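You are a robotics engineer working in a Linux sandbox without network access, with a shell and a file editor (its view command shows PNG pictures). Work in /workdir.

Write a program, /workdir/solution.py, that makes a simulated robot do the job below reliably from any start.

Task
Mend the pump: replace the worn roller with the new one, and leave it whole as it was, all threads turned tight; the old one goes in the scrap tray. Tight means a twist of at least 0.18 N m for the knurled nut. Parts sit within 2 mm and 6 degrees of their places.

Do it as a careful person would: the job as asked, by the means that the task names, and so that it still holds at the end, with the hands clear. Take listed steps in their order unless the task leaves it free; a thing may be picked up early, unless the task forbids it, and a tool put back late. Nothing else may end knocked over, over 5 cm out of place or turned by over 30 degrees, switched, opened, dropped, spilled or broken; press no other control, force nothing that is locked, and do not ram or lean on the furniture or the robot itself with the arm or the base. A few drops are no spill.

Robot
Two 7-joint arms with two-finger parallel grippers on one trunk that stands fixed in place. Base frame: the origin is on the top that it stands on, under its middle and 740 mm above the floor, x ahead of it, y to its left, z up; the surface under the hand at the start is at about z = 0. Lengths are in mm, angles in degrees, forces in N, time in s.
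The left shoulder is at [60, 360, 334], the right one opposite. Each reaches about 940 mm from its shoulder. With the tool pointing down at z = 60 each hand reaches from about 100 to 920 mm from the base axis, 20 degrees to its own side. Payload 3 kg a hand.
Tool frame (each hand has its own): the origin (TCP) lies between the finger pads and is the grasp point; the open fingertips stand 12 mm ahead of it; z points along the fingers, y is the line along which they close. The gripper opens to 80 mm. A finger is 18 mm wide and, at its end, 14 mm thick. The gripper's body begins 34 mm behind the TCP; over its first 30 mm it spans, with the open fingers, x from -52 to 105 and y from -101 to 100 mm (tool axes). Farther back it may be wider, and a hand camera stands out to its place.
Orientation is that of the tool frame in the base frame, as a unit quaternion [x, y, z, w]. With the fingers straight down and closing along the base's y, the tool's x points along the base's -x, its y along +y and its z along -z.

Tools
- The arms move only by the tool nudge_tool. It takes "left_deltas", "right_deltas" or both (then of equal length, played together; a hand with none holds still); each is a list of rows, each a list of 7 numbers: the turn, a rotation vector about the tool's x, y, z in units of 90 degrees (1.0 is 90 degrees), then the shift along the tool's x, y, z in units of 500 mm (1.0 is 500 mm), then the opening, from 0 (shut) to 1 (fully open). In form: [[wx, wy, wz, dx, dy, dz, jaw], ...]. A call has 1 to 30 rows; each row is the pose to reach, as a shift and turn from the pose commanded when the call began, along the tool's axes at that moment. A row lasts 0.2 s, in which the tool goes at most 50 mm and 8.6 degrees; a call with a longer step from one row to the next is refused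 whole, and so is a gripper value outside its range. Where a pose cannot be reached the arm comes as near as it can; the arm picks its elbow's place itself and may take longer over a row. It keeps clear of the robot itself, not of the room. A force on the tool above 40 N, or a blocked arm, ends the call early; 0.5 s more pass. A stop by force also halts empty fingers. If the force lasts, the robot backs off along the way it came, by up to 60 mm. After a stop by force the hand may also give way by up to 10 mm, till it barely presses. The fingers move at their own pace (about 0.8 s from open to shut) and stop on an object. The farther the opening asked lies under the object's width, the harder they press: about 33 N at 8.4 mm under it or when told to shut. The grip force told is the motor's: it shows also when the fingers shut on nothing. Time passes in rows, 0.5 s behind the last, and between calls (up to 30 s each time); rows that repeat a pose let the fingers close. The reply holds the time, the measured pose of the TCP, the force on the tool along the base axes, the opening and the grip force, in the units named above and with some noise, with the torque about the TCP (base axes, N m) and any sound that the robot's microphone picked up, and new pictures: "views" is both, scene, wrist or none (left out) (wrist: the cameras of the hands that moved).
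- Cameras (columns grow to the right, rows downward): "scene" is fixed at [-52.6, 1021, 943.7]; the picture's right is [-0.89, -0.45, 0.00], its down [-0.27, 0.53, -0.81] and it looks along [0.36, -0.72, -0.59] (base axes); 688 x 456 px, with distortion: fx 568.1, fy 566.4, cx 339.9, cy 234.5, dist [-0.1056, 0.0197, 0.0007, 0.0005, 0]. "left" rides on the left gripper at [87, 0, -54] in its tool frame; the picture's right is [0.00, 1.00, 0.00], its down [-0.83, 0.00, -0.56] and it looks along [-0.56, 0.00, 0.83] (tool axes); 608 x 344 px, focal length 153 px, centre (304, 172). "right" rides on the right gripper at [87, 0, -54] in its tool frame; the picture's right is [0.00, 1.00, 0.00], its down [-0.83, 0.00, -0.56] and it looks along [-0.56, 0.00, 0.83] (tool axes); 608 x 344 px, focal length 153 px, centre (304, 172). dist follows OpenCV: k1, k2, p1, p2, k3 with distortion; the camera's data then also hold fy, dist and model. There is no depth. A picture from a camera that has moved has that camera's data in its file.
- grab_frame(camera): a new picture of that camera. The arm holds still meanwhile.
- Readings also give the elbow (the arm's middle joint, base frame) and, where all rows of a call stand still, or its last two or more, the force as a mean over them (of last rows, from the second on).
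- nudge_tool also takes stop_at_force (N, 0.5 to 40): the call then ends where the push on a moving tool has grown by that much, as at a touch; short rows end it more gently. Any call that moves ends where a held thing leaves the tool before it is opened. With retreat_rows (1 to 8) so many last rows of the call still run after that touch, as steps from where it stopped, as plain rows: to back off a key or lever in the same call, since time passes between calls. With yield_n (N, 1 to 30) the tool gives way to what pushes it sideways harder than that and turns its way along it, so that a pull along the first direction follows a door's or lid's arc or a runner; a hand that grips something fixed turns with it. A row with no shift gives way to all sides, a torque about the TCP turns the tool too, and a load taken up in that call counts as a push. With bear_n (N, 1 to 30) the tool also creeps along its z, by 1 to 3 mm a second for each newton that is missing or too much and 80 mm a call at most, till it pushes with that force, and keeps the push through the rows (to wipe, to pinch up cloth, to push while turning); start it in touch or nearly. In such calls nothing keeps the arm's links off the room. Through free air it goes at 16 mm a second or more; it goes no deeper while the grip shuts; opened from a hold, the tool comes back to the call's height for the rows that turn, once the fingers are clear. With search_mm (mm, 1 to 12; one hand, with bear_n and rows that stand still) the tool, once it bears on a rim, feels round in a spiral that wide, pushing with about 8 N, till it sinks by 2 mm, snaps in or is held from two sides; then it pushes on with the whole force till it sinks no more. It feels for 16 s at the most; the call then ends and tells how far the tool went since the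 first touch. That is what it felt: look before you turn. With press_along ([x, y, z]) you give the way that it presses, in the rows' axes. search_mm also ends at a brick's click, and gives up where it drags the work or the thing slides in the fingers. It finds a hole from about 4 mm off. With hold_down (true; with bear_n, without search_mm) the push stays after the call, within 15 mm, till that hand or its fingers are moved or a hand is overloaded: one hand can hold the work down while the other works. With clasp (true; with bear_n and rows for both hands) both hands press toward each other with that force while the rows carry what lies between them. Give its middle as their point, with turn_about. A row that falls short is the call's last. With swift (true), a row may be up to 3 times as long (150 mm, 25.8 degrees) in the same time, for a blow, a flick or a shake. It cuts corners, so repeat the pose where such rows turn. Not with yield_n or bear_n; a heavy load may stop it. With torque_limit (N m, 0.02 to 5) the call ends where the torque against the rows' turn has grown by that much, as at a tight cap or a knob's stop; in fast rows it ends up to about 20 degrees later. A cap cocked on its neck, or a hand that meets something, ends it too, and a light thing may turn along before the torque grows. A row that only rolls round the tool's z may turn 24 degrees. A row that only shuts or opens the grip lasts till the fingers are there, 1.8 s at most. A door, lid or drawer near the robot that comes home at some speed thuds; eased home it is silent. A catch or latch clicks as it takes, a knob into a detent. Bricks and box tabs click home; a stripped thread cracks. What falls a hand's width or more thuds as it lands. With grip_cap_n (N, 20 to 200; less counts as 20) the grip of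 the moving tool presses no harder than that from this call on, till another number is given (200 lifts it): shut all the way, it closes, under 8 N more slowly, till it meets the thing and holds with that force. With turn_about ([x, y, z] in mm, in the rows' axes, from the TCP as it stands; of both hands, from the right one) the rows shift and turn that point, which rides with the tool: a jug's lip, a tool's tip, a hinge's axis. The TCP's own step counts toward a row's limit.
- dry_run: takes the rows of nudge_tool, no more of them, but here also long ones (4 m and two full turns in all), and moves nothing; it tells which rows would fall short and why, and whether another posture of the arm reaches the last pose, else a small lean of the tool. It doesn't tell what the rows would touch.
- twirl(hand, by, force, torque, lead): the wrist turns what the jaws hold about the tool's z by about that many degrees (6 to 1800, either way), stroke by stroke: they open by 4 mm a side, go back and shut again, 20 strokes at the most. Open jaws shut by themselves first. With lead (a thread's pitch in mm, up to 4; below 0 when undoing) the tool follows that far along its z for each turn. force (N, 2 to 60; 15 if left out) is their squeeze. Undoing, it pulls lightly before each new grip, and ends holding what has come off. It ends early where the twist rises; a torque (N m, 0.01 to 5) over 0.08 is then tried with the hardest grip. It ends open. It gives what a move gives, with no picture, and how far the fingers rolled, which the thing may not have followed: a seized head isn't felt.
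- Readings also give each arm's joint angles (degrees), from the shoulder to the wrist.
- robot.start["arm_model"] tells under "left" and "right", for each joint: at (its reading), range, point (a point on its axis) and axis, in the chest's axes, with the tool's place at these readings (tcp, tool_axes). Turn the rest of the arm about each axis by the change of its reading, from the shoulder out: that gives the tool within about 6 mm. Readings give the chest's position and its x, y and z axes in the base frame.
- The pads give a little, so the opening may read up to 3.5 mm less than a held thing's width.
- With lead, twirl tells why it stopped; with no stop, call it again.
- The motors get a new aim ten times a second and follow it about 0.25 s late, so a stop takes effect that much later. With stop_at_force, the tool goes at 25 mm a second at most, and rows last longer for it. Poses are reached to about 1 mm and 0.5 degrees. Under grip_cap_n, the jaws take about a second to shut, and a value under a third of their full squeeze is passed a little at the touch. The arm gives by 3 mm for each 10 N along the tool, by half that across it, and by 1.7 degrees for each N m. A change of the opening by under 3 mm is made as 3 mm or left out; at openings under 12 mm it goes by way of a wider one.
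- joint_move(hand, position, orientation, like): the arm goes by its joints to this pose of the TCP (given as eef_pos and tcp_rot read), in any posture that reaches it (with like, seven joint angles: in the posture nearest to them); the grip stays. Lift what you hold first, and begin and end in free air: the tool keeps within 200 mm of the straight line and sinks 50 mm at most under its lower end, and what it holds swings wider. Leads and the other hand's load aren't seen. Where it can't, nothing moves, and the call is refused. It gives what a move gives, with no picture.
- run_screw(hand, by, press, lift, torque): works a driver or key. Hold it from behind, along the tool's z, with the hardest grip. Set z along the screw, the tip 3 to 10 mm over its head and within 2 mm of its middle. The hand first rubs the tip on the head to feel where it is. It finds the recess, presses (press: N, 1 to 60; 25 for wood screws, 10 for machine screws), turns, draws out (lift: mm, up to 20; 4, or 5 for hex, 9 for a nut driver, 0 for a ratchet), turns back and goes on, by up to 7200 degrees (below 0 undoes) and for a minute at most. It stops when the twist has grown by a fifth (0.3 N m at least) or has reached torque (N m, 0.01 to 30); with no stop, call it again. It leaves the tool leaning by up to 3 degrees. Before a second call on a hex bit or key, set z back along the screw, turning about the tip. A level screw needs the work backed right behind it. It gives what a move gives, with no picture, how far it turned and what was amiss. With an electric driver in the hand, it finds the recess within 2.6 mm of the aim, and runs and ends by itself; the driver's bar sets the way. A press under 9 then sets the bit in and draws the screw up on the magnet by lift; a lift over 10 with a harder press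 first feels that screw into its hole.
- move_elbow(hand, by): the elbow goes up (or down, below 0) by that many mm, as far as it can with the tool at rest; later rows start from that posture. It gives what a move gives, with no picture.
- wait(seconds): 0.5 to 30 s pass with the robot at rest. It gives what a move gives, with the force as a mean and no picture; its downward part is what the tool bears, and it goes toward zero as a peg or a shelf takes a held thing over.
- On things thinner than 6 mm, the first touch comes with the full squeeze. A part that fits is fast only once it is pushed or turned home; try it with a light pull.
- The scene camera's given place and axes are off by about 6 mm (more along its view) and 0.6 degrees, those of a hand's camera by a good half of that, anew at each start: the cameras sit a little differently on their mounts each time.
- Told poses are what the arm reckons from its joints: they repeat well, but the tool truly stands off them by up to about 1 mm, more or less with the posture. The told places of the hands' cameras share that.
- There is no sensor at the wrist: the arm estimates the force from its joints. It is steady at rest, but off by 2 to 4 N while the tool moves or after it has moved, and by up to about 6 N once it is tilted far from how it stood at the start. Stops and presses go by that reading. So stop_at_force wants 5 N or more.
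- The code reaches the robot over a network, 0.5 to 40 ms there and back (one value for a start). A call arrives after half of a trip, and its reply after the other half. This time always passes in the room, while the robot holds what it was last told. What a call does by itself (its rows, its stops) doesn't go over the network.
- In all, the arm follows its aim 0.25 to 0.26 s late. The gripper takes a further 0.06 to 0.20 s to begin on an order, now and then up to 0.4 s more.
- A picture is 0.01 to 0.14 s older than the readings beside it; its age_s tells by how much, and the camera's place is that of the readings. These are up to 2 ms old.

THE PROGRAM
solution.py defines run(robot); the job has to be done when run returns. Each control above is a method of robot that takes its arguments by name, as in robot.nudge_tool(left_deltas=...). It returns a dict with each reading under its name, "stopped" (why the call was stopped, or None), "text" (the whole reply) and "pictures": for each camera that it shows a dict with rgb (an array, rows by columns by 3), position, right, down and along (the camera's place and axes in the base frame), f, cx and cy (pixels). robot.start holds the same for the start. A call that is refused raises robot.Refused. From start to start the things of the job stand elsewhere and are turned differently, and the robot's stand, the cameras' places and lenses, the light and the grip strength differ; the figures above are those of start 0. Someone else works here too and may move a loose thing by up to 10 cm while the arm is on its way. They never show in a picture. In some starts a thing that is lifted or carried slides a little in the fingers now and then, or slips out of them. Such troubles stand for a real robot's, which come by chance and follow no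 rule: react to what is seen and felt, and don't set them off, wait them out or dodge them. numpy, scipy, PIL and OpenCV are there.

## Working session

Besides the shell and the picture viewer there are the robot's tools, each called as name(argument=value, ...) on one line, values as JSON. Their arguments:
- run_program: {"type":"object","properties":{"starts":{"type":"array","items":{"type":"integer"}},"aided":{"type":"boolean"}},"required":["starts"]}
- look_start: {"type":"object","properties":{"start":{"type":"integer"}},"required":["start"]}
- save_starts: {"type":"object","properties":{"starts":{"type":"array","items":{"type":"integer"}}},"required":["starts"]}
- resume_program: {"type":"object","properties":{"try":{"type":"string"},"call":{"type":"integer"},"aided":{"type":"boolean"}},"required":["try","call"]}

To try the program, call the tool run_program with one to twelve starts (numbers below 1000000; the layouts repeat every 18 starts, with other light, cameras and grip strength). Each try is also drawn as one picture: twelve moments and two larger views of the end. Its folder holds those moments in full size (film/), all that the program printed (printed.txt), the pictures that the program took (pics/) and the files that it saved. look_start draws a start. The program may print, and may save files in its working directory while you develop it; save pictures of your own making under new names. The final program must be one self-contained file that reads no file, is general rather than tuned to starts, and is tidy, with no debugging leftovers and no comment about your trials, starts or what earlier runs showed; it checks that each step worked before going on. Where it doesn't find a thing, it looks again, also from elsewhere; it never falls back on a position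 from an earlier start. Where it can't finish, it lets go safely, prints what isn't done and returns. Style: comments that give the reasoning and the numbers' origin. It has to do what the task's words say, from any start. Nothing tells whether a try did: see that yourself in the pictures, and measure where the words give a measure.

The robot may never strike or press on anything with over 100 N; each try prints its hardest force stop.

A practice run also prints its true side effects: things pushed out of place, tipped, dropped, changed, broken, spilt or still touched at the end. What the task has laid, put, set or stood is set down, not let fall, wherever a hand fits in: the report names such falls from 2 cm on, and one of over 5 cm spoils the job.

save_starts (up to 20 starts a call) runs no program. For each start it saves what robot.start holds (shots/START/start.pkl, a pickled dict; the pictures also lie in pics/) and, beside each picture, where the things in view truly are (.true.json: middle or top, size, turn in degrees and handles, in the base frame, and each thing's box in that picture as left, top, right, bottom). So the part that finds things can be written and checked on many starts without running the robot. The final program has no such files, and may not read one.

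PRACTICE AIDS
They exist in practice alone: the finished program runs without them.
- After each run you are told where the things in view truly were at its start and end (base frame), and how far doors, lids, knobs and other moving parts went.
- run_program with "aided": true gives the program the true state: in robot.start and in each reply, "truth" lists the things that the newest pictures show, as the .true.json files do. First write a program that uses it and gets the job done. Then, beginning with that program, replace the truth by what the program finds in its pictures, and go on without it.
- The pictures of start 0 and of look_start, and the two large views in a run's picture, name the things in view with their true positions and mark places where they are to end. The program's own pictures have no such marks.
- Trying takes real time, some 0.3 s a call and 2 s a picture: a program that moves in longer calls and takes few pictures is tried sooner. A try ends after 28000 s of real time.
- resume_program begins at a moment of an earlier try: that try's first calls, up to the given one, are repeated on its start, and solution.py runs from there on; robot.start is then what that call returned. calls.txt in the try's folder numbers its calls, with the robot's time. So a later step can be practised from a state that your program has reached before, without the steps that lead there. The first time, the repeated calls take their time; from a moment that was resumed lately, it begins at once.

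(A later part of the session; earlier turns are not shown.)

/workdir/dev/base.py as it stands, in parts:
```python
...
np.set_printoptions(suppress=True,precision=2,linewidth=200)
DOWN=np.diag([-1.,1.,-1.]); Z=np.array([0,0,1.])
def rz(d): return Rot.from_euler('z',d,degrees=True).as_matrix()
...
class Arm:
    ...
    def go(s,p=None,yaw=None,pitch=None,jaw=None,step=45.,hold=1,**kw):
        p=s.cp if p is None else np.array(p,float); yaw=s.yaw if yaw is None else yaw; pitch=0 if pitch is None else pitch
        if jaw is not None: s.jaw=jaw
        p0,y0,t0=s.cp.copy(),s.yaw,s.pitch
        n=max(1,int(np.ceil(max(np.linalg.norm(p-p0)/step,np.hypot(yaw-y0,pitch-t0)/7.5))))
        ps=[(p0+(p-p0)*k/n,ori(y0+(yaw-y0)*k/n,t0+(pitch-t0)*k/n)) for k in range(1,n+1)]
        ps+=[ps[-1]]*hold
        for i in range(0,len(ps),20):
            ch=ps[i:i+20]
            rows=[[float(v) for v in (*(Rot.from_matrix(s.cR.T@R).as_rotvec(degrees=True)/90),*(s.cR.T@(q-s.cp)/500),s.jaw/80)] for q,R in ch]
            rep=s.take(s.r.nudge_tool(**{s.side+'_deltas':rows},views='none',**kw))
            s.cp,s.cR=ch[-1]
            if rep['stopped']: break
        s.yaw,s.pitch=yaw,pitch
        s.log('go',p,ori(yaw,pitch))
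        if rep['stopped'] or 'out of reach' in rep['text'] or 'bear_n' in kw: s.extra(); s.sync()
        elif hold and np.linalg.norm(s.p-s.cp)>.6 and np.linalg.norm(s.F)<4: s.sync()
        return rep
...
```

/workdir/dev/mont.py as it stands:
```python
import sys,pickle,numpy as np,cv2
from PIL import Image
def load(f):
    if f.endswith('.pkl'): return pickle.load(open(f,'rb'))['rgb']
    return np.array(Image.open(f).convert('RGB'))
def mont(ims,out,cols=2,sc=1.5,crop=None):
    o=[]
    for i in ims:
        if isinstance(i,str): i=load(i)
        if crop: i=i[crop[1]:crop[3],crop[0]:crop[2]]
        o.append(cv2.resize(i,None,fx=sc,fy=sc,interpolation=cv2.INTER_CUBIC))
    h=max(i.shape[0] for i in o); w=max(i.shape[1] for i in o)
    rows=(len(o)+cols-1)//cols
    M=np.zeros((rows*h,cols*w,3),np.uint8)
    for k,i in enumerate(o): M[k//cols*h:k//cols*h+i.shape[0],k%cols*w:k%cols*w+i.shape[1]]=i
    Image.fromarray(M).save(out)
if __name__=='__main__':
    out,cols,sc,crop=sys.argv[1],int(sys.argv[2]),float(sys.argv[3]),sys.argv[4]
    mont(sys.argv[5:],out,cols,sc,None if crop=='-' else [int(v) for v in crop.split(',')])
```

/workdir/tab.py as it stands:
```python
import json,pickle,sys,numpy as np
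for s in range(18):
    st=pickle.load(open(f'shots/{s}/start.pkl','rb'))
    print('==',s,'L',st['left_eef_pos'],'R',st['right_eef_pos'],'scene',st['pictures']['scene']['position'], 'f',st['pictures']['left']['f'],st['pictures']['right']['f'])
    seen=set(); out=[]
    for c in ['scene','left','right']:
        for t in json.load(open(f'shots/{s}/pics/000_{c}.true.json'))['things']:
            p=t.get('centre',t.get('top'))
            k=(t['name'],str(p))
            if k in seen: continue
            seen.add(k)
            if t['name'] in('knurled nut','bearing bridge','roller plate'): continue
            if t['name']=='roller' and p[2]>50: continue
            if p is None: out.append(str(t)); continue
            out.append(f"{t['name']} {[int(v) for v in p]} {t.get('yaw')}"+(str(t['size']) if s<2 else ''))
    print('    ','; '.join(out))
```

run_program(starts=[0,1,2,4,5,6,7,8,9], aided=true)

```text
start 0: the program ran to its end; ended at 32 s after 22 calls; force stops 0; side effects: none; picture: runs/008_start0/film.png
truly, at the start (base frame, mm): media pump middle [278.0, 132.0, 65.0], turned -38.0 degrees; roller middle [301.0, 129.0, 89.0], turned -38.0 degrees; roller middle [269.0, 154.0, 89.0], turned -38.0 degrees; roller middle [348.0, -120.0, 13.0], turned -138.0 degrees; roller plate middle [274.0, 127.0, 116.0], turned -38.0 degrees; bearing bridge middle [278.0, 132.0, 121.0], turned -38.0 degrees; knurled nut middle [226.0, 173.0, 126.0], turned -38.0 degrees; knurled nut middle [330.0, 91.0, 126.0], turned -38.0 degrees; leaflet middle [610.0, -41.0, 133.0], turned -109.0 degrees
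truly, at the end (base frame, mm): media pump middle [278.0, 132.0, 65.0], turned -38.0 degrees; roller middle [301.0, 129.0, 89.0], turned -38.0 degrees; roller middle [269.0, 154.0, 89.0], turned -38.0 degrees; roller middle [348.0, -120.0, 13.0], turned -138.0 degrees; roller plate middle [274.0, 127.0, 116.0], turned -38.0 degrees; bearing bridge middle [278.0, 132.0, 121.0], turned -38.0 degrees; knurled nut middle [226.0, 173.0, 126.0], turned -38.0 degrees; knurled nut middle [330.0, 91.0, 126.0], turned -38.0 degrees; worn roller middle [263.0, 113.0, 89.0], turned -38.0 degrees; scrap tray top [224.0, -209.0, 4.0], turned -9.0 degrees; scrap tray middle [224.0, -209.0, 15.0], turned -9.0 degrees; leaflet middle [610.0, -41.0, 133.0], turned -109.0 degrees
go t 0.7 [438.2 472.7 379.8] err [-0.1 -0.1 -0.2] [ 0.   -0.11 -0.  ] F [-1.  -0.6 -0.5] T [ 0.08  0.01 -0.13] gap 80.0 0.1 q [-15 -29  -2 140  -1  68 -16]
go t 1.6 [597.7 -94.5 380.2] err [-0.2  0.2  0.2] [0. 0. 0.] F [-1.9  0.1  1.3] T [ 0.04 -0.28 -0.03] gap 80.0 0.1 q [ 22   7   5 102  -1  71  27]
go t 3.7 [ 339.7 -190.2  299.9] err [-0.3 -0.2 -0.1] [ 0.08 -0.28 -0.14] F [-0.3 -0.1  0.6] T [-0.02  0.13  0.14] gap 80.0 0.1 q [ 20 -17   3 140  13  88  19]
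go t 5.8 [339.4 189.7 300.2] err [-0.6 -0.3  0.2] [ 0.19 -0.03 -0.18] F [ 0.6  0.2 -2.5] T [-0.17  0.47 -0.07] gap 80.0 0.1 q [  1 -18  21 139  17  90  14]
go t 9.2 [248.8 720.2 417.5] err [-1.2  0.2 -2.5] [-0.19  0.17  0.28] F [-0.4 -1.1 -0.5] T [ 0.18 -0.03 -0.04] gap 80.0 0.0 q [-33 -30 -24 133 -12  76  -6]
go t 12.5 [ 250.  -719.6  420. ] err [0.  0.4 0. ] [-0.04 -0.11 -0.03] F [-3.1  1.   1.2] T [-0.05 -0.25 -0.11] gap 80.0 0.1 q [-15 -37 -38 132 -22  79   3]
go t 15.9 [ 329.3 -199.9  329.7] err [-0.7  0.1 -0.3] [-0.11  0.2   0.14] F [-1.7 -1.   0.7] T [0.11 0.01 0.07] gap 80.0 0.1 q [ 35 -44  -4 158  -3  66 -23]
go t 18.5 [277.8 132.  260. ] err [-0.2  0.   0. ] [-0.1   0.21 -0.05] F [-2.4 -0.1  1.2] T [ 0.   -0.24  0.07] gap 80.0 0.2 q [ 45   4  21 126  -1  51  15]
go t 19.6 [277.9 132.  170.5] err [-0.1  0.   0.5] [-0.1   0.21 -0.05] F [-1.4 -0.8  1.2] T [ 0.14 -0.2   0.12] gap 80.0 0.0 q [ 46  13  20 129  -7  39  19]
go t 21.9 [278.  132.1 170.3] err [0.  0.1 0.3] [-0.1   0.06  0.02] F [-0.8  0.6  2.2] T [-0.03 -0.07 -0.17] gap 80.0 0.2 q [ 38  14  28 129 -10  39 -39]
go t 24.2 [277.8 132.3 170. ] err [-0.2  0.3  0. ] [ 0.22 -0.13  0.09] F [-1.4  1.3  0.9] T [-0.1  -0.09  0.02] gap 80.0 0.1 q [ 33  14  33 129 -12  39 -97]
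go t 26.6 [278.5 132.  170.7] err [0.5 0.  0.7] [0.1  0.05 0.21] F [-0.1  0.7  0.2] T [ 0.01 -0.05  0.16] gap 80.0 0.1 q [  23   16   43  129  -17   40 -154]
go t 32.4 [ 346.7 -120.2  174.7] err [-1.3 -0.2 -0.3] [ 0.11 -0.2  -0.22] F [-0.1  1.4  1.2] T [-0.08  0.08  0.04] gap 80.0 0.1 q [ 10 -15  33 160  15  34 -30]

start 1: the program crashed; ended at 0 s after 1 calls; force stops 0; side effects: none; picture: runs/008_start1/film.png
truly, at the start (base frame, mm): media pump middle [274.0, 240.0, 65.0], turned -72.0 degrees; roller middle [292.0, 224.0, 89.0], turned -72.0 degrees; roller middle [279.0, 264.0, 89.0], turned -72.0 degrees; roller middle [238.0, -125.0, 13.0], turned -54.0 degrees; roller plate middle [268.0, 239.0, 116.0], turned -72.0 degrees; bearing bridge middle [274.0, 240.0, 121.0], turned -72.0 degrees; knurled nut middle [254.0, 303.0, 126.0], turned -72.0 degrees; knurled nut middle [294.0, 178.0, 126.0], turned -72.0 degrees; worn roller middle [251.0, 233.0, 89.0], turned -72.0 degrees; scrap tray top [366.0, -33.0, 4.0], turned -6.0 degrees; leaflet middle [557.0, 266.0, 133.0], turned -77.0 degrees; scrap tray middle [366.0, -33.0, 15.0], turned -6.0 degrees
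truly, at the end (base frame, mm): media pump middle [274.0, 240.0, 65.0], turned -72.0 degrees; roller middle [292.0, 224.0, 89.0], turned -72.0 degrees; roller middle [279.0, 264.0, 89.0], turned -72.0 degrees; roller middle [238.0, -125.0, 13.0], turned -54.0 degrees; roller plate middle [268.0, 239.0, 116.0], turned -72.0 degrees; bearing bridge middle [274.0, 240.0, 121.0], turned -72.0 degrees; knurled nut middle [254.0, 303.0, 126.0], turned -72.0 degrees; knurled nut middle [294.0, 178.0, 126.0], turned -72.0 degrees; worn roller middle [251.0, 233.0, 89.0], turned -72.0 degrees; scrap tray top [366.0, -33.0, 4.0], turned -6.0 degrees; leaflet middle [557.0, 266.0, 133.0], turned -77.0 degrees; scrap tray middle [366.0, -33.0, 15.0], turned -6.0 degrees
Traceback (most recent call last):
  File "solution.py", line 67, in run
    a.go([*a.cp[:2],max(a.cp[2],380)],hold=0)
    ~~~~^^^^^^^^^^^^^^^^^^^^^^^^^^^^^^^^^^^^^
  File "solution.py", line 33, in go
    rep=s.take(s.r.nudge_tool(**{s.side+'_deltas':rows},views='none',**kw))
               ~~~~~~~~~~~~~~^^^^^^^^^^^^^^^^^^^^^^^^^^^^^^^^^^^^^^^^^^^^^
Refused: 1.00125 is not a number from 0 to 1

start 2: the program crashed; ended at 0 s after 1 calls; force stops 0; side effects: none; picture: runs/008_start2/film.png
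truly, at the start (base frame, mm): media pump middle [220.0, 139.0, 65.0], turned -47.0 degrees; roller middle [243.0, 132.0, 89.0], turned -47.0 degrees; roller middle [215.0, 163.0, 89.0], turned -47.0 degrees; roller middle [336.0, -82.0, 13.0], turned -139.0 degrees; roller plate middle [216.0, 135.0, 116.0], turned -47.0 degrees; bearing bridge middle [220.0, 139.0, 121.0], turned -47.0 degrees; knurled nut middle [175.0, 188.0, 126.0], turned -47.0 degrees; knurled nut middle [265.0, 91.0, 126.0], turned -47.0 degrees; worn roller middle [203.0, 123.0, 89.0], turned -47.0 degrees; scrap tray top [206.0, -158.0, 4.0], turned -60.0 degrees; leaflet middle [508.0, 152.0, 133.0], turned -78.0 degrees
truly, at the end (base frame, mm): media pump middle [220.0, 139.0, 65.0], turned -47.0 degrees; roller middle [243.0, 132.0, 89.0], turned -47.0 degrees; roller middle [215.0, 163.0, 89.0], turned -47.0 degrees; roller middle [336.0, -82.0, 13.0], turned -139.0 degrees; roller plate middle [216.0, 135.0, 116.0], turned -47.0 degrees; bearing bridge middle [220.0, 139.0, 121.0], turned -47.0 degrees; knurled nut middle [175.0, 188.0, 126.0], turned -47.0 degrees; knurled nut middle [265.0, 91.0, 126.0], turned -47.0 degrees; worn roller middle [203.0, 123.0, 89.0], turned -47.0 degrees; scrap tray top [206.0, -158.0, 4.0], turned -60.0 degrees; leaflet middle [508.0, 152.0, 133.0], turned -78.0 degrees
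Traceback (most recent call last):
  File "solution.py", line 67, in run
    a.go([*a.cp[:2],max(a.cp[2],380)],hold=0)
    ~~~~^^^^^^^^^^^^^^^^^^^^^^^^^^^^^^^^^^^^^
  File "solution.py", line 33, in go
    rep=s.take(s.r.nudge_tool(**{s.side+'_deltas':rows},views='none',**kw))
               ~~~~~~~~~~~~~~^^^^^^^^^^^^^^^^^^^^^^^^^^^^^^^^^^^^^^^^^^^^^
Refused: 1.00125 is not a number from 0 to 1

start 4: the program ran to its end; ended at 35 s after 24 calls; force stops 0; side effects: none; picture: runs/008_start4/film.png
truly, at the start (base frame, mm): media pump middle [340.0, 327.0, 65.0], turned -58.0 degrees; roller middle [361.0, 316.0, 89.0], turned -58.0 degrees; roller middle [339.0, 351.0, 89.0], turned -58.0 degrees; roller middle [348.0, -77.0, 13.0], turned -86.0 degrees; roller plate middle [335.0, 324.0, 116.0], turned -58.0 degrees; bearing bridge middle [340.0, 327.0, 121.0], turned -58.0 degrees; knurled nut middle [305.0, 383.0, 126.0], turned -58.0 degrees; knurled nut middle [375.0, 271.0, 126.0], turned -58.0 degrees; worn roller middle [320.0, 314.0, 89.0], turned -58.0 degrees; scrap tray top [149.0, -32.0, 4.0], turned 91.0 degrees; leaflet middle [602.0, 127.0, 133.0], turned -94.0 degrees
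truly, at the end (base frame, mm): media pump middle [340.0, 327.0, 65.0], turned -58.0 degrees; roller middle [361.0, 316.0, 89.0], turned -58.0 degrees; roller middle [339.0, 351.0, 89.0], turned -58.0 degrees; roller middle [348.0, -77.0, 13.0], turned -86.0 degrees; roller plate middle [335.0, 324.0, 116.0], turned -58.0 degrees; bearing bridge middle [340.0, 327.0, 121.0], turned -58.0 degrees; knurled nut middle [305.0, 383.0, 126.0], turned -58.0 degrees; knurled nut middle [375.0, 271.0, 126.0], turned -58.0 degrees; worn roller middle [320.0, 314.0, 89.0], turned -58.0 degrees; scrap tray top [149.0, -32.0, 4.0], turned 91.0 degrees; scrap tray middle [149.0, -32.0, 15.0], turned 91.0 degrees
go t 0.9 [463.6 480.4 379.8] err [-0.3 -0.2 -0.2] [0. 0. 0.] F [ 1.   1.  -1.1] T [-0.08  0.06 -0.14] gap 80.0 0.0 q [-18 -24   2 136   1  68 -17]
go t 1.7 [555.1  73.  379.3] err [-0.3 -0.3 -0.7] [ 0.11 -0.11 -0.  ] F [-0.9 -0.3  0.8] T [ 0.12 -0.11  0.18] gap 80.0 0.0 q [36 18  6 87 -2 75 42]
go t 4.0 [ 339.5 -190.3  300.1] err [-0.5 -0.3  0.1] [ 0.08 -0.17 -0.14] F [-1.1  1.4  0.9] T [-0.06 -0.14  0.02] gap 80.0 0.0 q [ 24 -17  -1 140  13  88  20]
go t 6.5 [339.7 189.7 299.7] err [-0.3 -0.3 -0.3] [ 0.03 -0.03  0.11] F [ 3.6  1.8 -0.4] T [0.14 0.1  0.18] gap 80.0 0.0 q [ -2 -18  24 139  18  90  14]
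go t 9.9 [249.6 720.1 419.6] err [-0.4  0.1 -0.4] [-0.19  0.17 -0.08] F [-0.1 -1.1  2.3] T [0.22 0.02 0.07] gap 80.0 0.1 q [-37 -30 -21 133 -11  75  -8]
go t 13.3 [ 249.4 -719.6  420.3] err [-0.6  0.4  0.3] [ 0.11 -0.04 -0.03] F [0.1 0.9 0.4] T [-0.08 -0.01 -0.04] gap 80.0 0.0 q [-10 -39 -41 132 -25  80   5]
go t 16.6 [ 329.3 -200.9  328.3] err [-0.7 -0.9 -1.7] [-0.62  0.19  0.05] F [-0.8 -1.   0.1] T [ 0.01 -0.2   0.05] gap 80.0 0.0 q [ 39 -44  -7 158  -6  66 -21]
go t 19.9 [339.4 326.1 257.6] err [-0.6 -0.9 -2.4] [-0.36  0.02  0.16] F [-1.1 -1.2  0.7] T [ 0.   -0.13  0.01] gap 80.0 0.2 q [61 40 11 71 -7 70 39]
go t 21.1 [340.6 326.9 170.3] err [ 0.6 -0.1  0.3] [0.22 0.06 0.05] F [-0.1  1.3  0.6] T [-0.2   0.04 -0.15] gap 80.0 0.0 q [60 45 10 76 -8 60 40]
go t 23.4 [340.  327.1 169.9] err [ 0.   0.1 -0.1] [ 0.08 -0.08 -0.06] F [0.2 0.6 2.2] T [-0.18  0.08  0.02] gap 80.0 0.1 q [ 53  47  20  75 -17  61 -16]
go t 25.8 [340.2 326.9 169.6] err [ 0.2 -0.1 -0.4] [-0.14 -0.08 -0.02] F [-1.1  0.4 -0.2] T [ 0.03 -0.19 -0.05] gap 80.0 0.0 q [ 47  49  30  75 -25  63 -72]
go t 28.2 [339.9 327.3 170. ] err [-0.1  0.3  0. ] [-0.11 -0.03  0.05] F [-0.9 -0.9 -1.2] T [ 0.01 -0.05 -0.1 ] gap 80.0 0.1 q [  42   52   39   74  -34   65 -128]
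go t 33.5 [346.5 -76.7 174.8] err [-1.5  0.3 -0.2] [ 0.06 -0.1  -0.07] F [-1.4 -0.2  0.1] T [-0.13  0.08 -0.07] gap 80.0 0.0 q [ 18  -9  28 155   8  33 -25]
go t 35.3 [149.2 -32.  175.5] err [0.2 0.  0.5] [-0.16 -0.17 -0.36] F [-0.2  0.7  2.2] T [-0.15  0.09 -0.04] gap 80.0 0.1 q [ 44 -23  36 165  23  36 -36]

start 5: the program crashed; ended at 0 s after 1 calls; force stops 0; side effects: none; picture: runs/008_start5/film.png
truly, at the start (base frame, mm): media pump middle [379.0, 148.0, 65.0], turned -76.0 degrees; roller middle [381.0, -20.0, 13.0], turned 64.0 degrees; roller plate middle [373.0, 146.0, 116.0], turned -76.0 degrees; bearing bridge middle [379.0, 148.0, 121.0], turned -76.0 degrees; knurled nut middle [363.0, 212.0, 126.0], turned -76.0 degrees; knurled nut middle [395.0, 84.0, 126.0], turned -76.0 degrees; worn roller middle [356.0, 142.0, 89.0], turned -76.0 degrees; scrap tray top [260.0, -197.0, 4.0], turned -145.0 degrees; leaflet middle [636.0, -9.0, 133.0], turned -92.0 degrees
truly, at the end (base frame, mm): media pump middle [379.0, 148.0, 65.0], turned -76.0 degrees; roller middle [381.0, -20.0, 13.0], turned 64.0 degrees; roller plate middle [373.0, 146.0, 116.0], turned -76.0 degrees; bearing bridge middle [379.0, 148.0, 121.0], turned -76.0 degrees; knurled nut middle [363.0, 212.0, 126.0], turned -76.0 degrees; knurled nut middle [395.0, 84.0, 126.0], turned -76.0 degrees; worn roller middle [356.0, 142.0, 89.0], turned -76.0 degrees; scrap tray top [260.0, -197.0, 4.0], turned -145.0 degrees; leaflet middle [636.0, -9.0, 133.0], turned -92.0 degrees
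Traceback (most recent call last):
  File "solution.py", line 67, in run
    a.go([*a.cp[:2],max(a.cp[2],380)],hold=0)
    ~~~~^^^^^^^^^^^^^^^^^^^^^^^^^^^^^^^^^^^^^
  File "solution.py", line 33, in go
    rep=s.take(s.r.nudge_tool(**{s.side+'_deltas':rows},views='none',**kw))
               ~~~~~~~~~~~~~~^^^^^^^^^^^^^^^^^^^^^^^^^^^^^^^^^^^^^^^^^^^^^
Refused: 1.00125 is not a number from 0 to 1

start 6: the program ran to its end; ended at 34 s after 24 calls; force stops 0; side effects: none; picture: runs/008_start6/film.png
truly, at the start (base frame, mm): media pump middle [283.0, 170.0, 65.0], turned -32.0 degrees; roller middle [272.0, 191.0, 89.0], turned -32.0 degrees; roller middle [265.0, 6.0, 13.0], turned 132.0 degrees; roller plate middle [280.0, 165.0, 116.0], turned -32.0 degrees; bearing bridge middle [283.0, 170.0, 121.0], turned -32.0 degrees; knurled nut middle [227.0, 205.0, 126.0], turned -32.0 degrees; knurled nut middle [339.0, 135.0, 126.0], turned -32.0 degrees; worn roller middle [270.0, 149.0, 89.0], turned -32.0 degrees; scrap tray top [325.0, -133.0, 4.0], turned 173.0 degrees; leaflet middle [565.0, 182.0, 133.0], turned -102.0 degrees
truly, at the end (base frame, mm): media pump middle [283.0, 170.0, 65.0], turned -32.0 degrees; roller middle [307.0, 169.0, 89.0], turned -32.0 degrees; roller middle [272.0, 191.0, 89.0], turned -32.0 degrees; roller middle [265.0, 6.0, 13.0], turned 132.0 degrees; roller plate middle [280.0, 165.0, 116.0], turned -32.0 degrees; bearing bridge middle [283.0, 170.0, 121.0], turned -32.0 degrees; knurled nut middle [227.0, 205.0, 126.0], turned -32.0 degrees; knurled nut middle [339.0, 135.0, 126.0], turned -32.0 degrees; worn roller middle [270.0, 149.0, 89.0], turned -32.0 degrees; scrap tray top [325.0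, -133.0, 4.0], turned 173.0 degrees; scrap tray middle [325.0, -133.0, 15.0], turned 173.0 degrees; leaflet middle [565.0, 182.0, 133.0], turned -102.0 degrees
go t 0.9 [468.3 489.1 380.7] err [-0.2  0.1  0.7] [ 0.   -0.11 -0.  ] F [-1.9  1.   0.5] T [-0.13 -0.14 -0.14] gap 79.9 0.1 q [-18 -23   0 135   0  68 -18]
go t 1.7 [580.1  74.1 380.3] err [-0.1 -0.2  0.3] [0. 0. 0.] F [-1.5 -0.4 -0.5] T [ 0.07 -0.18 -0.13] gap 79.9 0.2 q [37 22  4 81 -2 77 41]
go t 4.2 [ 339.9 -189.8  300. ] err [-0.1  0.2  0. ] [-0.07 -0.17 -0.22] F [ 0.2 -2.3 -0.2] T [ 0.28 -0.07 -0.18] gap 79.9 0.0 q [ 26 -16  -2 140  12  88  20]
go t 6.7 [339.9 190.1 300.4] err [-0.1  0.1  0.4] [-0.04  0.08  0.25] F [-1.2  0.9 -0.1] T [-0.13 -0.16  0.08] gap 79.9 0.1 q [ -1 -18  23 139  18  90  14]
go t 10.0 [250.  720.2 419.7] err [ 0.   0.2 -0.3] [0.   0.   0.03] F [-1.   0.2  0.2] T [ 0.   -0.16 -0.04] gap 79.9 0.1 q [-35 -30 -22 133 -11  75  -7]
go t 13.4 [ 249.5 -719.9  420.3] err [-0.5  0.1  0.3] [-0.06  0.15 -0.03] F [-0.3  0.  -0.4] T [-0.03  0.09 -0.15] gap 79.9 0.1 q [ -9 -40 -42 132 -26  81   6]
go t 16.7 [ 329.5 -200.1  329.3] err [-0.5 -0.1 -0.7] [-0.21  0.15  0.12] F [-0.2 -0.4  0.7] T [ 0.   -0.12  0.04] gap 79.9 0.1 q [ 40 -44  -9 158  -7  66 -20]
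go t 19.2 [282.6 169.8 259.6] err [-0.4 -0.2 -0.4] [ 0.04  0.16 -0.2 ] F [-1.2 -0.9  0.6] T [-0.02 -0.21 -0.05] gap 79.9 0.0 q [ 54   9  14 118  -3  53  11]
go t 20.4 [282.9 170.3 170. ] err [-0.1  0.3  0. ] [ 0.2   0.11 -0.2 ] F [-0.3 -0.4 -0.4] T [-0.04 -0.05  0.08] gap 79.9 0.1 q [ 57  17  11 122  -5  41  12]
go t 22.7 [282.7 170.  170.1] err [-0.3  0.   0.1] [-0.1   0.06 -0.01] F [-0.7  0.4  0.6] T [-0.05 -0.07 -0.05] gap 79.9 0.1 q [ 48  18  20 122  -9  42 -44]
go t 25.1 [282.8 170.4 170. ] err [-0.2  0.4  0. ] [-0.01 -0.34  0.05] F [-1.   0.2 -0.4] T [ 0.07 -0.12 -0.03] gap 79.9 0.0 q [  38   20   30  121  -15   42 -101]
go t 27.4 [283.2 170.3 169.5] err [ 0.2  0.3 -0.5] [ 0.01 -0.26 -0.2 ] F [-0.4 -0.6  0.7] T [-0.01 -0.11 -0.07] gap 79.9 0.0 q [  30   22   38  121  -20   43 -157]
go t 32.9 [264.7   5.7 175.5] err [-0.3 -0.3  0.5] [-0.12  0.5   0.17] F [ 0.1 -0.1  0.3] T [ 0.05 -0.04 -0.05] gap 79.9 0.0 q [ 32  -7  30 152   6  34 -25]
go t 34.5 [ 325.5 -132.8  175.1] err [0.5 0.2 0.1] [ 0.07 -0.35  0.34] F [-1.   0.1  0.4] T [-0.07 -0.23 -0.02] gap 79.9 0.0 q [ 24 -18  19 165  11  33 -28]

start 7: the program crashed; ended at 0 s after 1 calls; force stops 0; side effects: none; picture: runs/008_start7/film.png
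truly, at the start (base frame, mm): media pump middle [209.0, 55.0, 65.0], turned -94.0 degrees; roller middle [439.0, 191.0, 13.0], turned 145.0 degrees; roller plate middle [203.0, 55.0, 116.0], turned -94.0 degrees; bearing bridge middle [209.0, 55.0, 121.0], turned -94.0 degrees; knurled nut middle [213.0, 121.0, 126.0], turned -94.0 degrees; knurled nut middle [205.0, -11.0, 126.0], turned -94.0 degrees; worn roller middle [185.0, 56.0, 89.0], turned -94.0 degrees; scrap tray top [379.0, -40.0, 4.0], turned -34.0 degrees; leaflet middle [610.0, 147.0, 133.0], turned -90.0 degrees; scrap tray middle [379.0, -40.0, 15.0], turned -34.0 degrees
truly, at the end (base frame, mm): media pump middle [209.0, 55.0, 65.0], turned -94.0 degrees; roller middle [439.0, 191.0, 13.0], turned 145.0 degrees; roller plate middle [203.0, 55.0, 116.0], turned -94.0 degrees; bearing bridge middle [209.0, 55.0, 121.0], turned -94.0 degrees; knurled nut middle [213.0, 121.0, 126.0], turned -94.0 degrees; knurled nut middle [205.0, -11.0, 126.0], turned -94.0 degrees; worn roller middle [185.0, 56.0, 89.0], turned -94.0 degrees; scrap tray top [379.0, -40.0, 4.0], turned -34.0 degrees; leaflet middle [610.0, 147.0, 133.0], turned -90.0 degrees; scrap tray middle [379.0, -40.0, 15.0], turned -34.0 degrees
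Traceback (most recent call last):
  File "solution.py", line 67, in run
    a.go([*a.cp[:2],max(a.cp[2],380)],hold=0)
    ~~~~^^^^^^^^^^^^^^^^^^^^^^^^^^^^^^^^^^^^^
  File "solution.py", line 33, in go
    rep=s.take(s.r.nudge_tool(**{s.side+'_deltas':rows},views='none',**kw))
               ~~~~~~~~~~~~~~^^^^^^^^^^^^^^^^^^^^^^^^^^^^^^^^^^^^^^^^^^^^^
Refused: 1.00125 is not a number from 0 to 1

start 8: the program crashed; ended at 0 s after 1 calls; force stops 0; side effects: none; picture: runs/008_start8/film.png
truly, at the start (base frame, mm): media pump middle [357.0, 19.0, 65.0], turned -76.0 degrees; roller middle [373.0, 2.0, 89.0], turned -76.0 degrees; roller middle [215.0, -4.0, 13.0], turned 109.0 degrees; roller plate middle [351.0, 18.0, 116.0], turned -76.0 degrees; bearing bridge middle [357.0, 19.0, 121.0], turned -76.0 degrees; knurled nut middle [341.0, 84.0, 126.0], turned -76.0 degrees; knurled nut middle [372.0, -45.0, 126.0], turned -76.0 degrees; worn roller middle [333.0, 14.0, 89.0], turned -76.0 degrees; scrap tray top [350.0, -240.0, 4.0], turned -90.0 degrees; leaflet middle [605.0, -32.0, 133.0], turned -92.0 degrees; scrap tray middle [350.0, -240.0, 15.0], turned -90.0 degrees
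truly, at the end (base frame, mm): media pump middle [357.0, 19.0, 65.0], turned -76.0 degrees; roller middle [373.0, 2.0, 89.0], turned -76.0 degrees; roller middle [215.0, -4.0, 13.0], turned 109.0 degrees; roller plate middle [351.0, 18.0, 116.0], turned -76.0 degrees; bearing bridge middle [357.0, 19.0, 121.0], turned -76.0 degrees; knurled nut middle [341.0, 84.0, 126.0], turned -76.0 degrees; knurled nut middle [372.0, -45.0, 126.0], turned -76.0 degrees; worn roller middle [333.0, 14.0, 89.0], turned -76.0 degrees; scrap tray top [350.0, -240.0, 4.0], turned -90.0 degrees; leaflet middle [605.0, -32.0, 133.0], turned -92.0 degrees; scrap tray middle [350.0, -240.0, 15.0], turned -90.0 degrees
Traceback (most recent call last):
  File "solution.py", line 67, in run
    a.go([*a.cp[:2],max(a.cp[2],380)],hold=0)
    ~~~~^^^^^^^^^^^^^^^^^^^^^^^^^^^^^^^^^^^^^
  File "solution.py", line 33, in go
    rep=s.take(s.r.nudge_tool(**{s.side+'_deltas':rows},views='none',**kw))
               ~~~~~~~~~~~~~~^^^^^^^^^^^^^^^^^^^^^^^^^^^^^^^^^^^^^^^^^^^^^
Refused: 1.00125 is not a number from 0 to 1

start 9: the program ran to its end; ended at 32 s after 23 calls; force stops 0; side effects: none; picture: runs/008_start9/film.png
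truly, at the start (base frame, mm): media pump middle [157.0, -69.0, 65.0], turned -105.0 degrees; roller middle [163.0, -93.0, 89.0], turned -105.0 degrees; roller middle [403.0, 99.0, 13.0], turned 162.0 degrees; roller plate middle [151.0, -68.0, 116.0], turned -105.0 degrees; bearing bridge middle [157.0, -69.0, 121.0], turned -105.0 degrees; knurled nut middle [140.0, -133.0, 126.0], turned -105.0 degrees; worn roller middle [134.0, -63.0, 89.0], turned -105.0 degrees; scrap tray top [393.0, 2.0, 4.0], turned 154.0 degrees; leaflet middle [603.0, 130.0, 133.0], turned -89.0 degrees; scrap tray middle [393.0, 2.0, 15.0], turned 154.0 degrees
truly, at the end (base frame, mm): media pump middle [157.0, -69.0, 65.0], turned -105.0 degrees; roller middle [163.0, -93.0, 89.0], turned -105.0 degrees; roller middle [174.0, -52.0, 89.0], turned -105.0 degrees; roller middle [403.0, 99.0, 13.0], turned 162.0 degrees; roller plate middle [151.0, -68.0, 116.0], turned -105.0 degrees; bearing bridge middle [157.0, -69.0, 121.0], turned -105.0 degrees; knurled nut middle [140.0, -133.0, 126.0], turned -105.0 degrees; worn roller middle [134.0, -63.0, 89.0], turned -105.0 degrees; scrap tray top [393.0, 2.0, 4.0], turned 154.0 degrees; scrap tray middle [393.0, 2.0, 15.0], turned 154.0 degrees; leaflet middle [603.0, 130.0, 133.0], turned -89.0 degrees
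go t 0.9 [596.1 107.9 380.3] err [-0.4 -0.3  0.3] [0. 0. 0.] F [ 1.5  0.4 -1.6] T [0.02 0.03 0.09] gap 80.0 0.1 q [ 20   6   6 104  -1  70  26]
go t 1.6 [ 418.6 -366.2  420.4] err [0. 0. 0.] [ 0.11 -0.11 -0.  ] F [0.  0.  0.1] T [0.   0.   0.01] gap 80.0 0.1 q [  0 -37  -1 140  -1  76   0]
go t 3.7 [340.  189.7 299.7] err [ 0.  -0.3 -0.3] [-0.11 -0.17  0.03] F [0.3 1.9 0. ] T [ 0.   -0.32  0.02] gap 80.0 0.1 q [ 19 -17   4 140  14  88  18]
go t 5.6 [ 339.7 -189.9  299.8] err [-0.3  0.1 -0.2] [-0.22  0.08  0.07] F [ 0.8 -0.7 -2.1] T [-0.1   0.06 -0.07] gap 80.0 0.1 q [ 10 -17  12 140  15  89  17]
go t 9.0 [249.7 719.5 419.8] err [-0.3 -0.5 -0.2] [-0.15  0.06  0.03] F [-0.3 -1.8 -0.3] T [ 0.19 -0.38 -0.02] gap 80.0 0.0 q [-16 -36 -37 132 -21  79   2]
go t 12.3 [ 249.8 -719.8  419.9] err [-0.2  0.2 -0.1] [ 0.19  0.17 -0.03] F [ 1.1 -0.8 -1.2] T [ 0.12  0.05 -0.12] gap 80.0 0.0 q [-25 -33 -31 133 -16  77  -2]
go t 15.8 [329.4 200.4 328.5] err [-0.6  0.4 -1.5] [0.67 0.   0.05] F [-0.4  0.9  0.1] T [ 0.1  -0.11  0.02] gap 80.0 0.1 q [ 35 -44  -4 158  -3  66 -28]
go t 18.1 [157.  -67.8 257.9] err [ 0.   1.2 -2.1] [ 0.18 -0.37 -0.06] F [1.3 0.5 0.6] T [ 0.12 -0.11  0.13] gap 80.0 0.2 q [ 38 -16  39 144  13  49  52]
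go t 19.2 [156.  -69.1 169.6] err [-1.  -0.1 -0.4] [-0.1   0.13  0.05] F [0.1 0.6 0.8] T [ 0.01 -0.38  0.06] gap 80.0 0.1 q [ 35  -2  43 149   3  33  60]
go t 21.7 [157.7 -69.3 170.3] err [ 0.7 -0.3  0.3] [0.14 0.18 0.11] F [-0.7 -0.3 -0.4] T [ 0.11 -0.25 -0.05] gap 80.0 0.0 q [ 37  -2  40 148   3  34   0]
go t 24.2 [157.1 -68.3 169.5] err [ 0.1  0.7 -0.5] [-0.04  0.11 -0.33] F [ 1.1 -0.1  1.3] T [ 0.16 -0.11  0.02] gap 80.0 0.0 q [ 39  -2  38 149   3  33 -60]
go t 26.5 [157.1 -69.6 170.2] err [ 0.1 -0.6  0.2] [0.   0.   0.18] F [0.3 0.2 0. ] T [ 0.2  -0.06  0.03] gap 80.0 0.0 q [  41   -2   36  148    2   33 -119]
go t 31.1 [403.   99.5 175.4] err [0.  0.5 0.4] [0.01 0.26 0.04] F [-0.5 -1.3  0.3] T [ 0.16 -0.09 -0.02] gap 80.0 0.1 q [ 14  -4  24 150   3  34 -22]
go t 32.4 [392.3   1.6 175.2] err [-0.7 -0.4  0.2] [ 0.   -0.41  0.17] F [ 0.   0.8 -1. ] T [-0.13 -0.2   0.14] gap 80.0 0.0 q [ 18   5  29 139  -4  36 -16]
```

```bash
cd /workdir; ls runs; grep -h '>>' runs/*/printed.txt | grep -i reach | cut -c1-250 | tail
```

```text
002_start1
003_start3
004_start3
005_start3
006_start3
007_start3
008_start0
008_start1
008_start2
008_start4
008_start5
008_start6
008_start7
008_start8
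008_start9
   >> right hand out of reach, approached as far as the arm can: row 1 (row 1: joint 2, 7 at its end (1 is at the shoulder); short by 3.0 mm and 1.0 degrees) | right joints allow a turn about the tool's z of: [320.0, 0.0]
   >> right hand out of reach, approached as far as the arm can: row 1 (row 1: joint 2, 7 at its end (1 is at the shoulder); short by 4.0 mm and 1.0 degrees) | right joints allow a turn about the tool's z of: [320.0, 0.0]
   >> right hand out of reach, approached as far as the arm can: row 1 (row 1: joint 2, 7 at its end (1 is at the shoulder); short by 5.0 mm and 1.0 degrees) | right joints allow a turn about the tool's z of: [320.0, 0.0] | stops so far: 1, the harde
```

```bash
cd /workdir; sed -i 's#s.jaw/80)#min(s.jaw/80,1))#' solution.py dev/base.py; sed -i "s#^DOWN=np.diag#_f=open('log.txt','w'); _p=print\ndef print(*a): _p(*a,file=_f,flush=True)\nDOWN=np.diag#" solution.py dev/base.py
```

```text
(no output)
```

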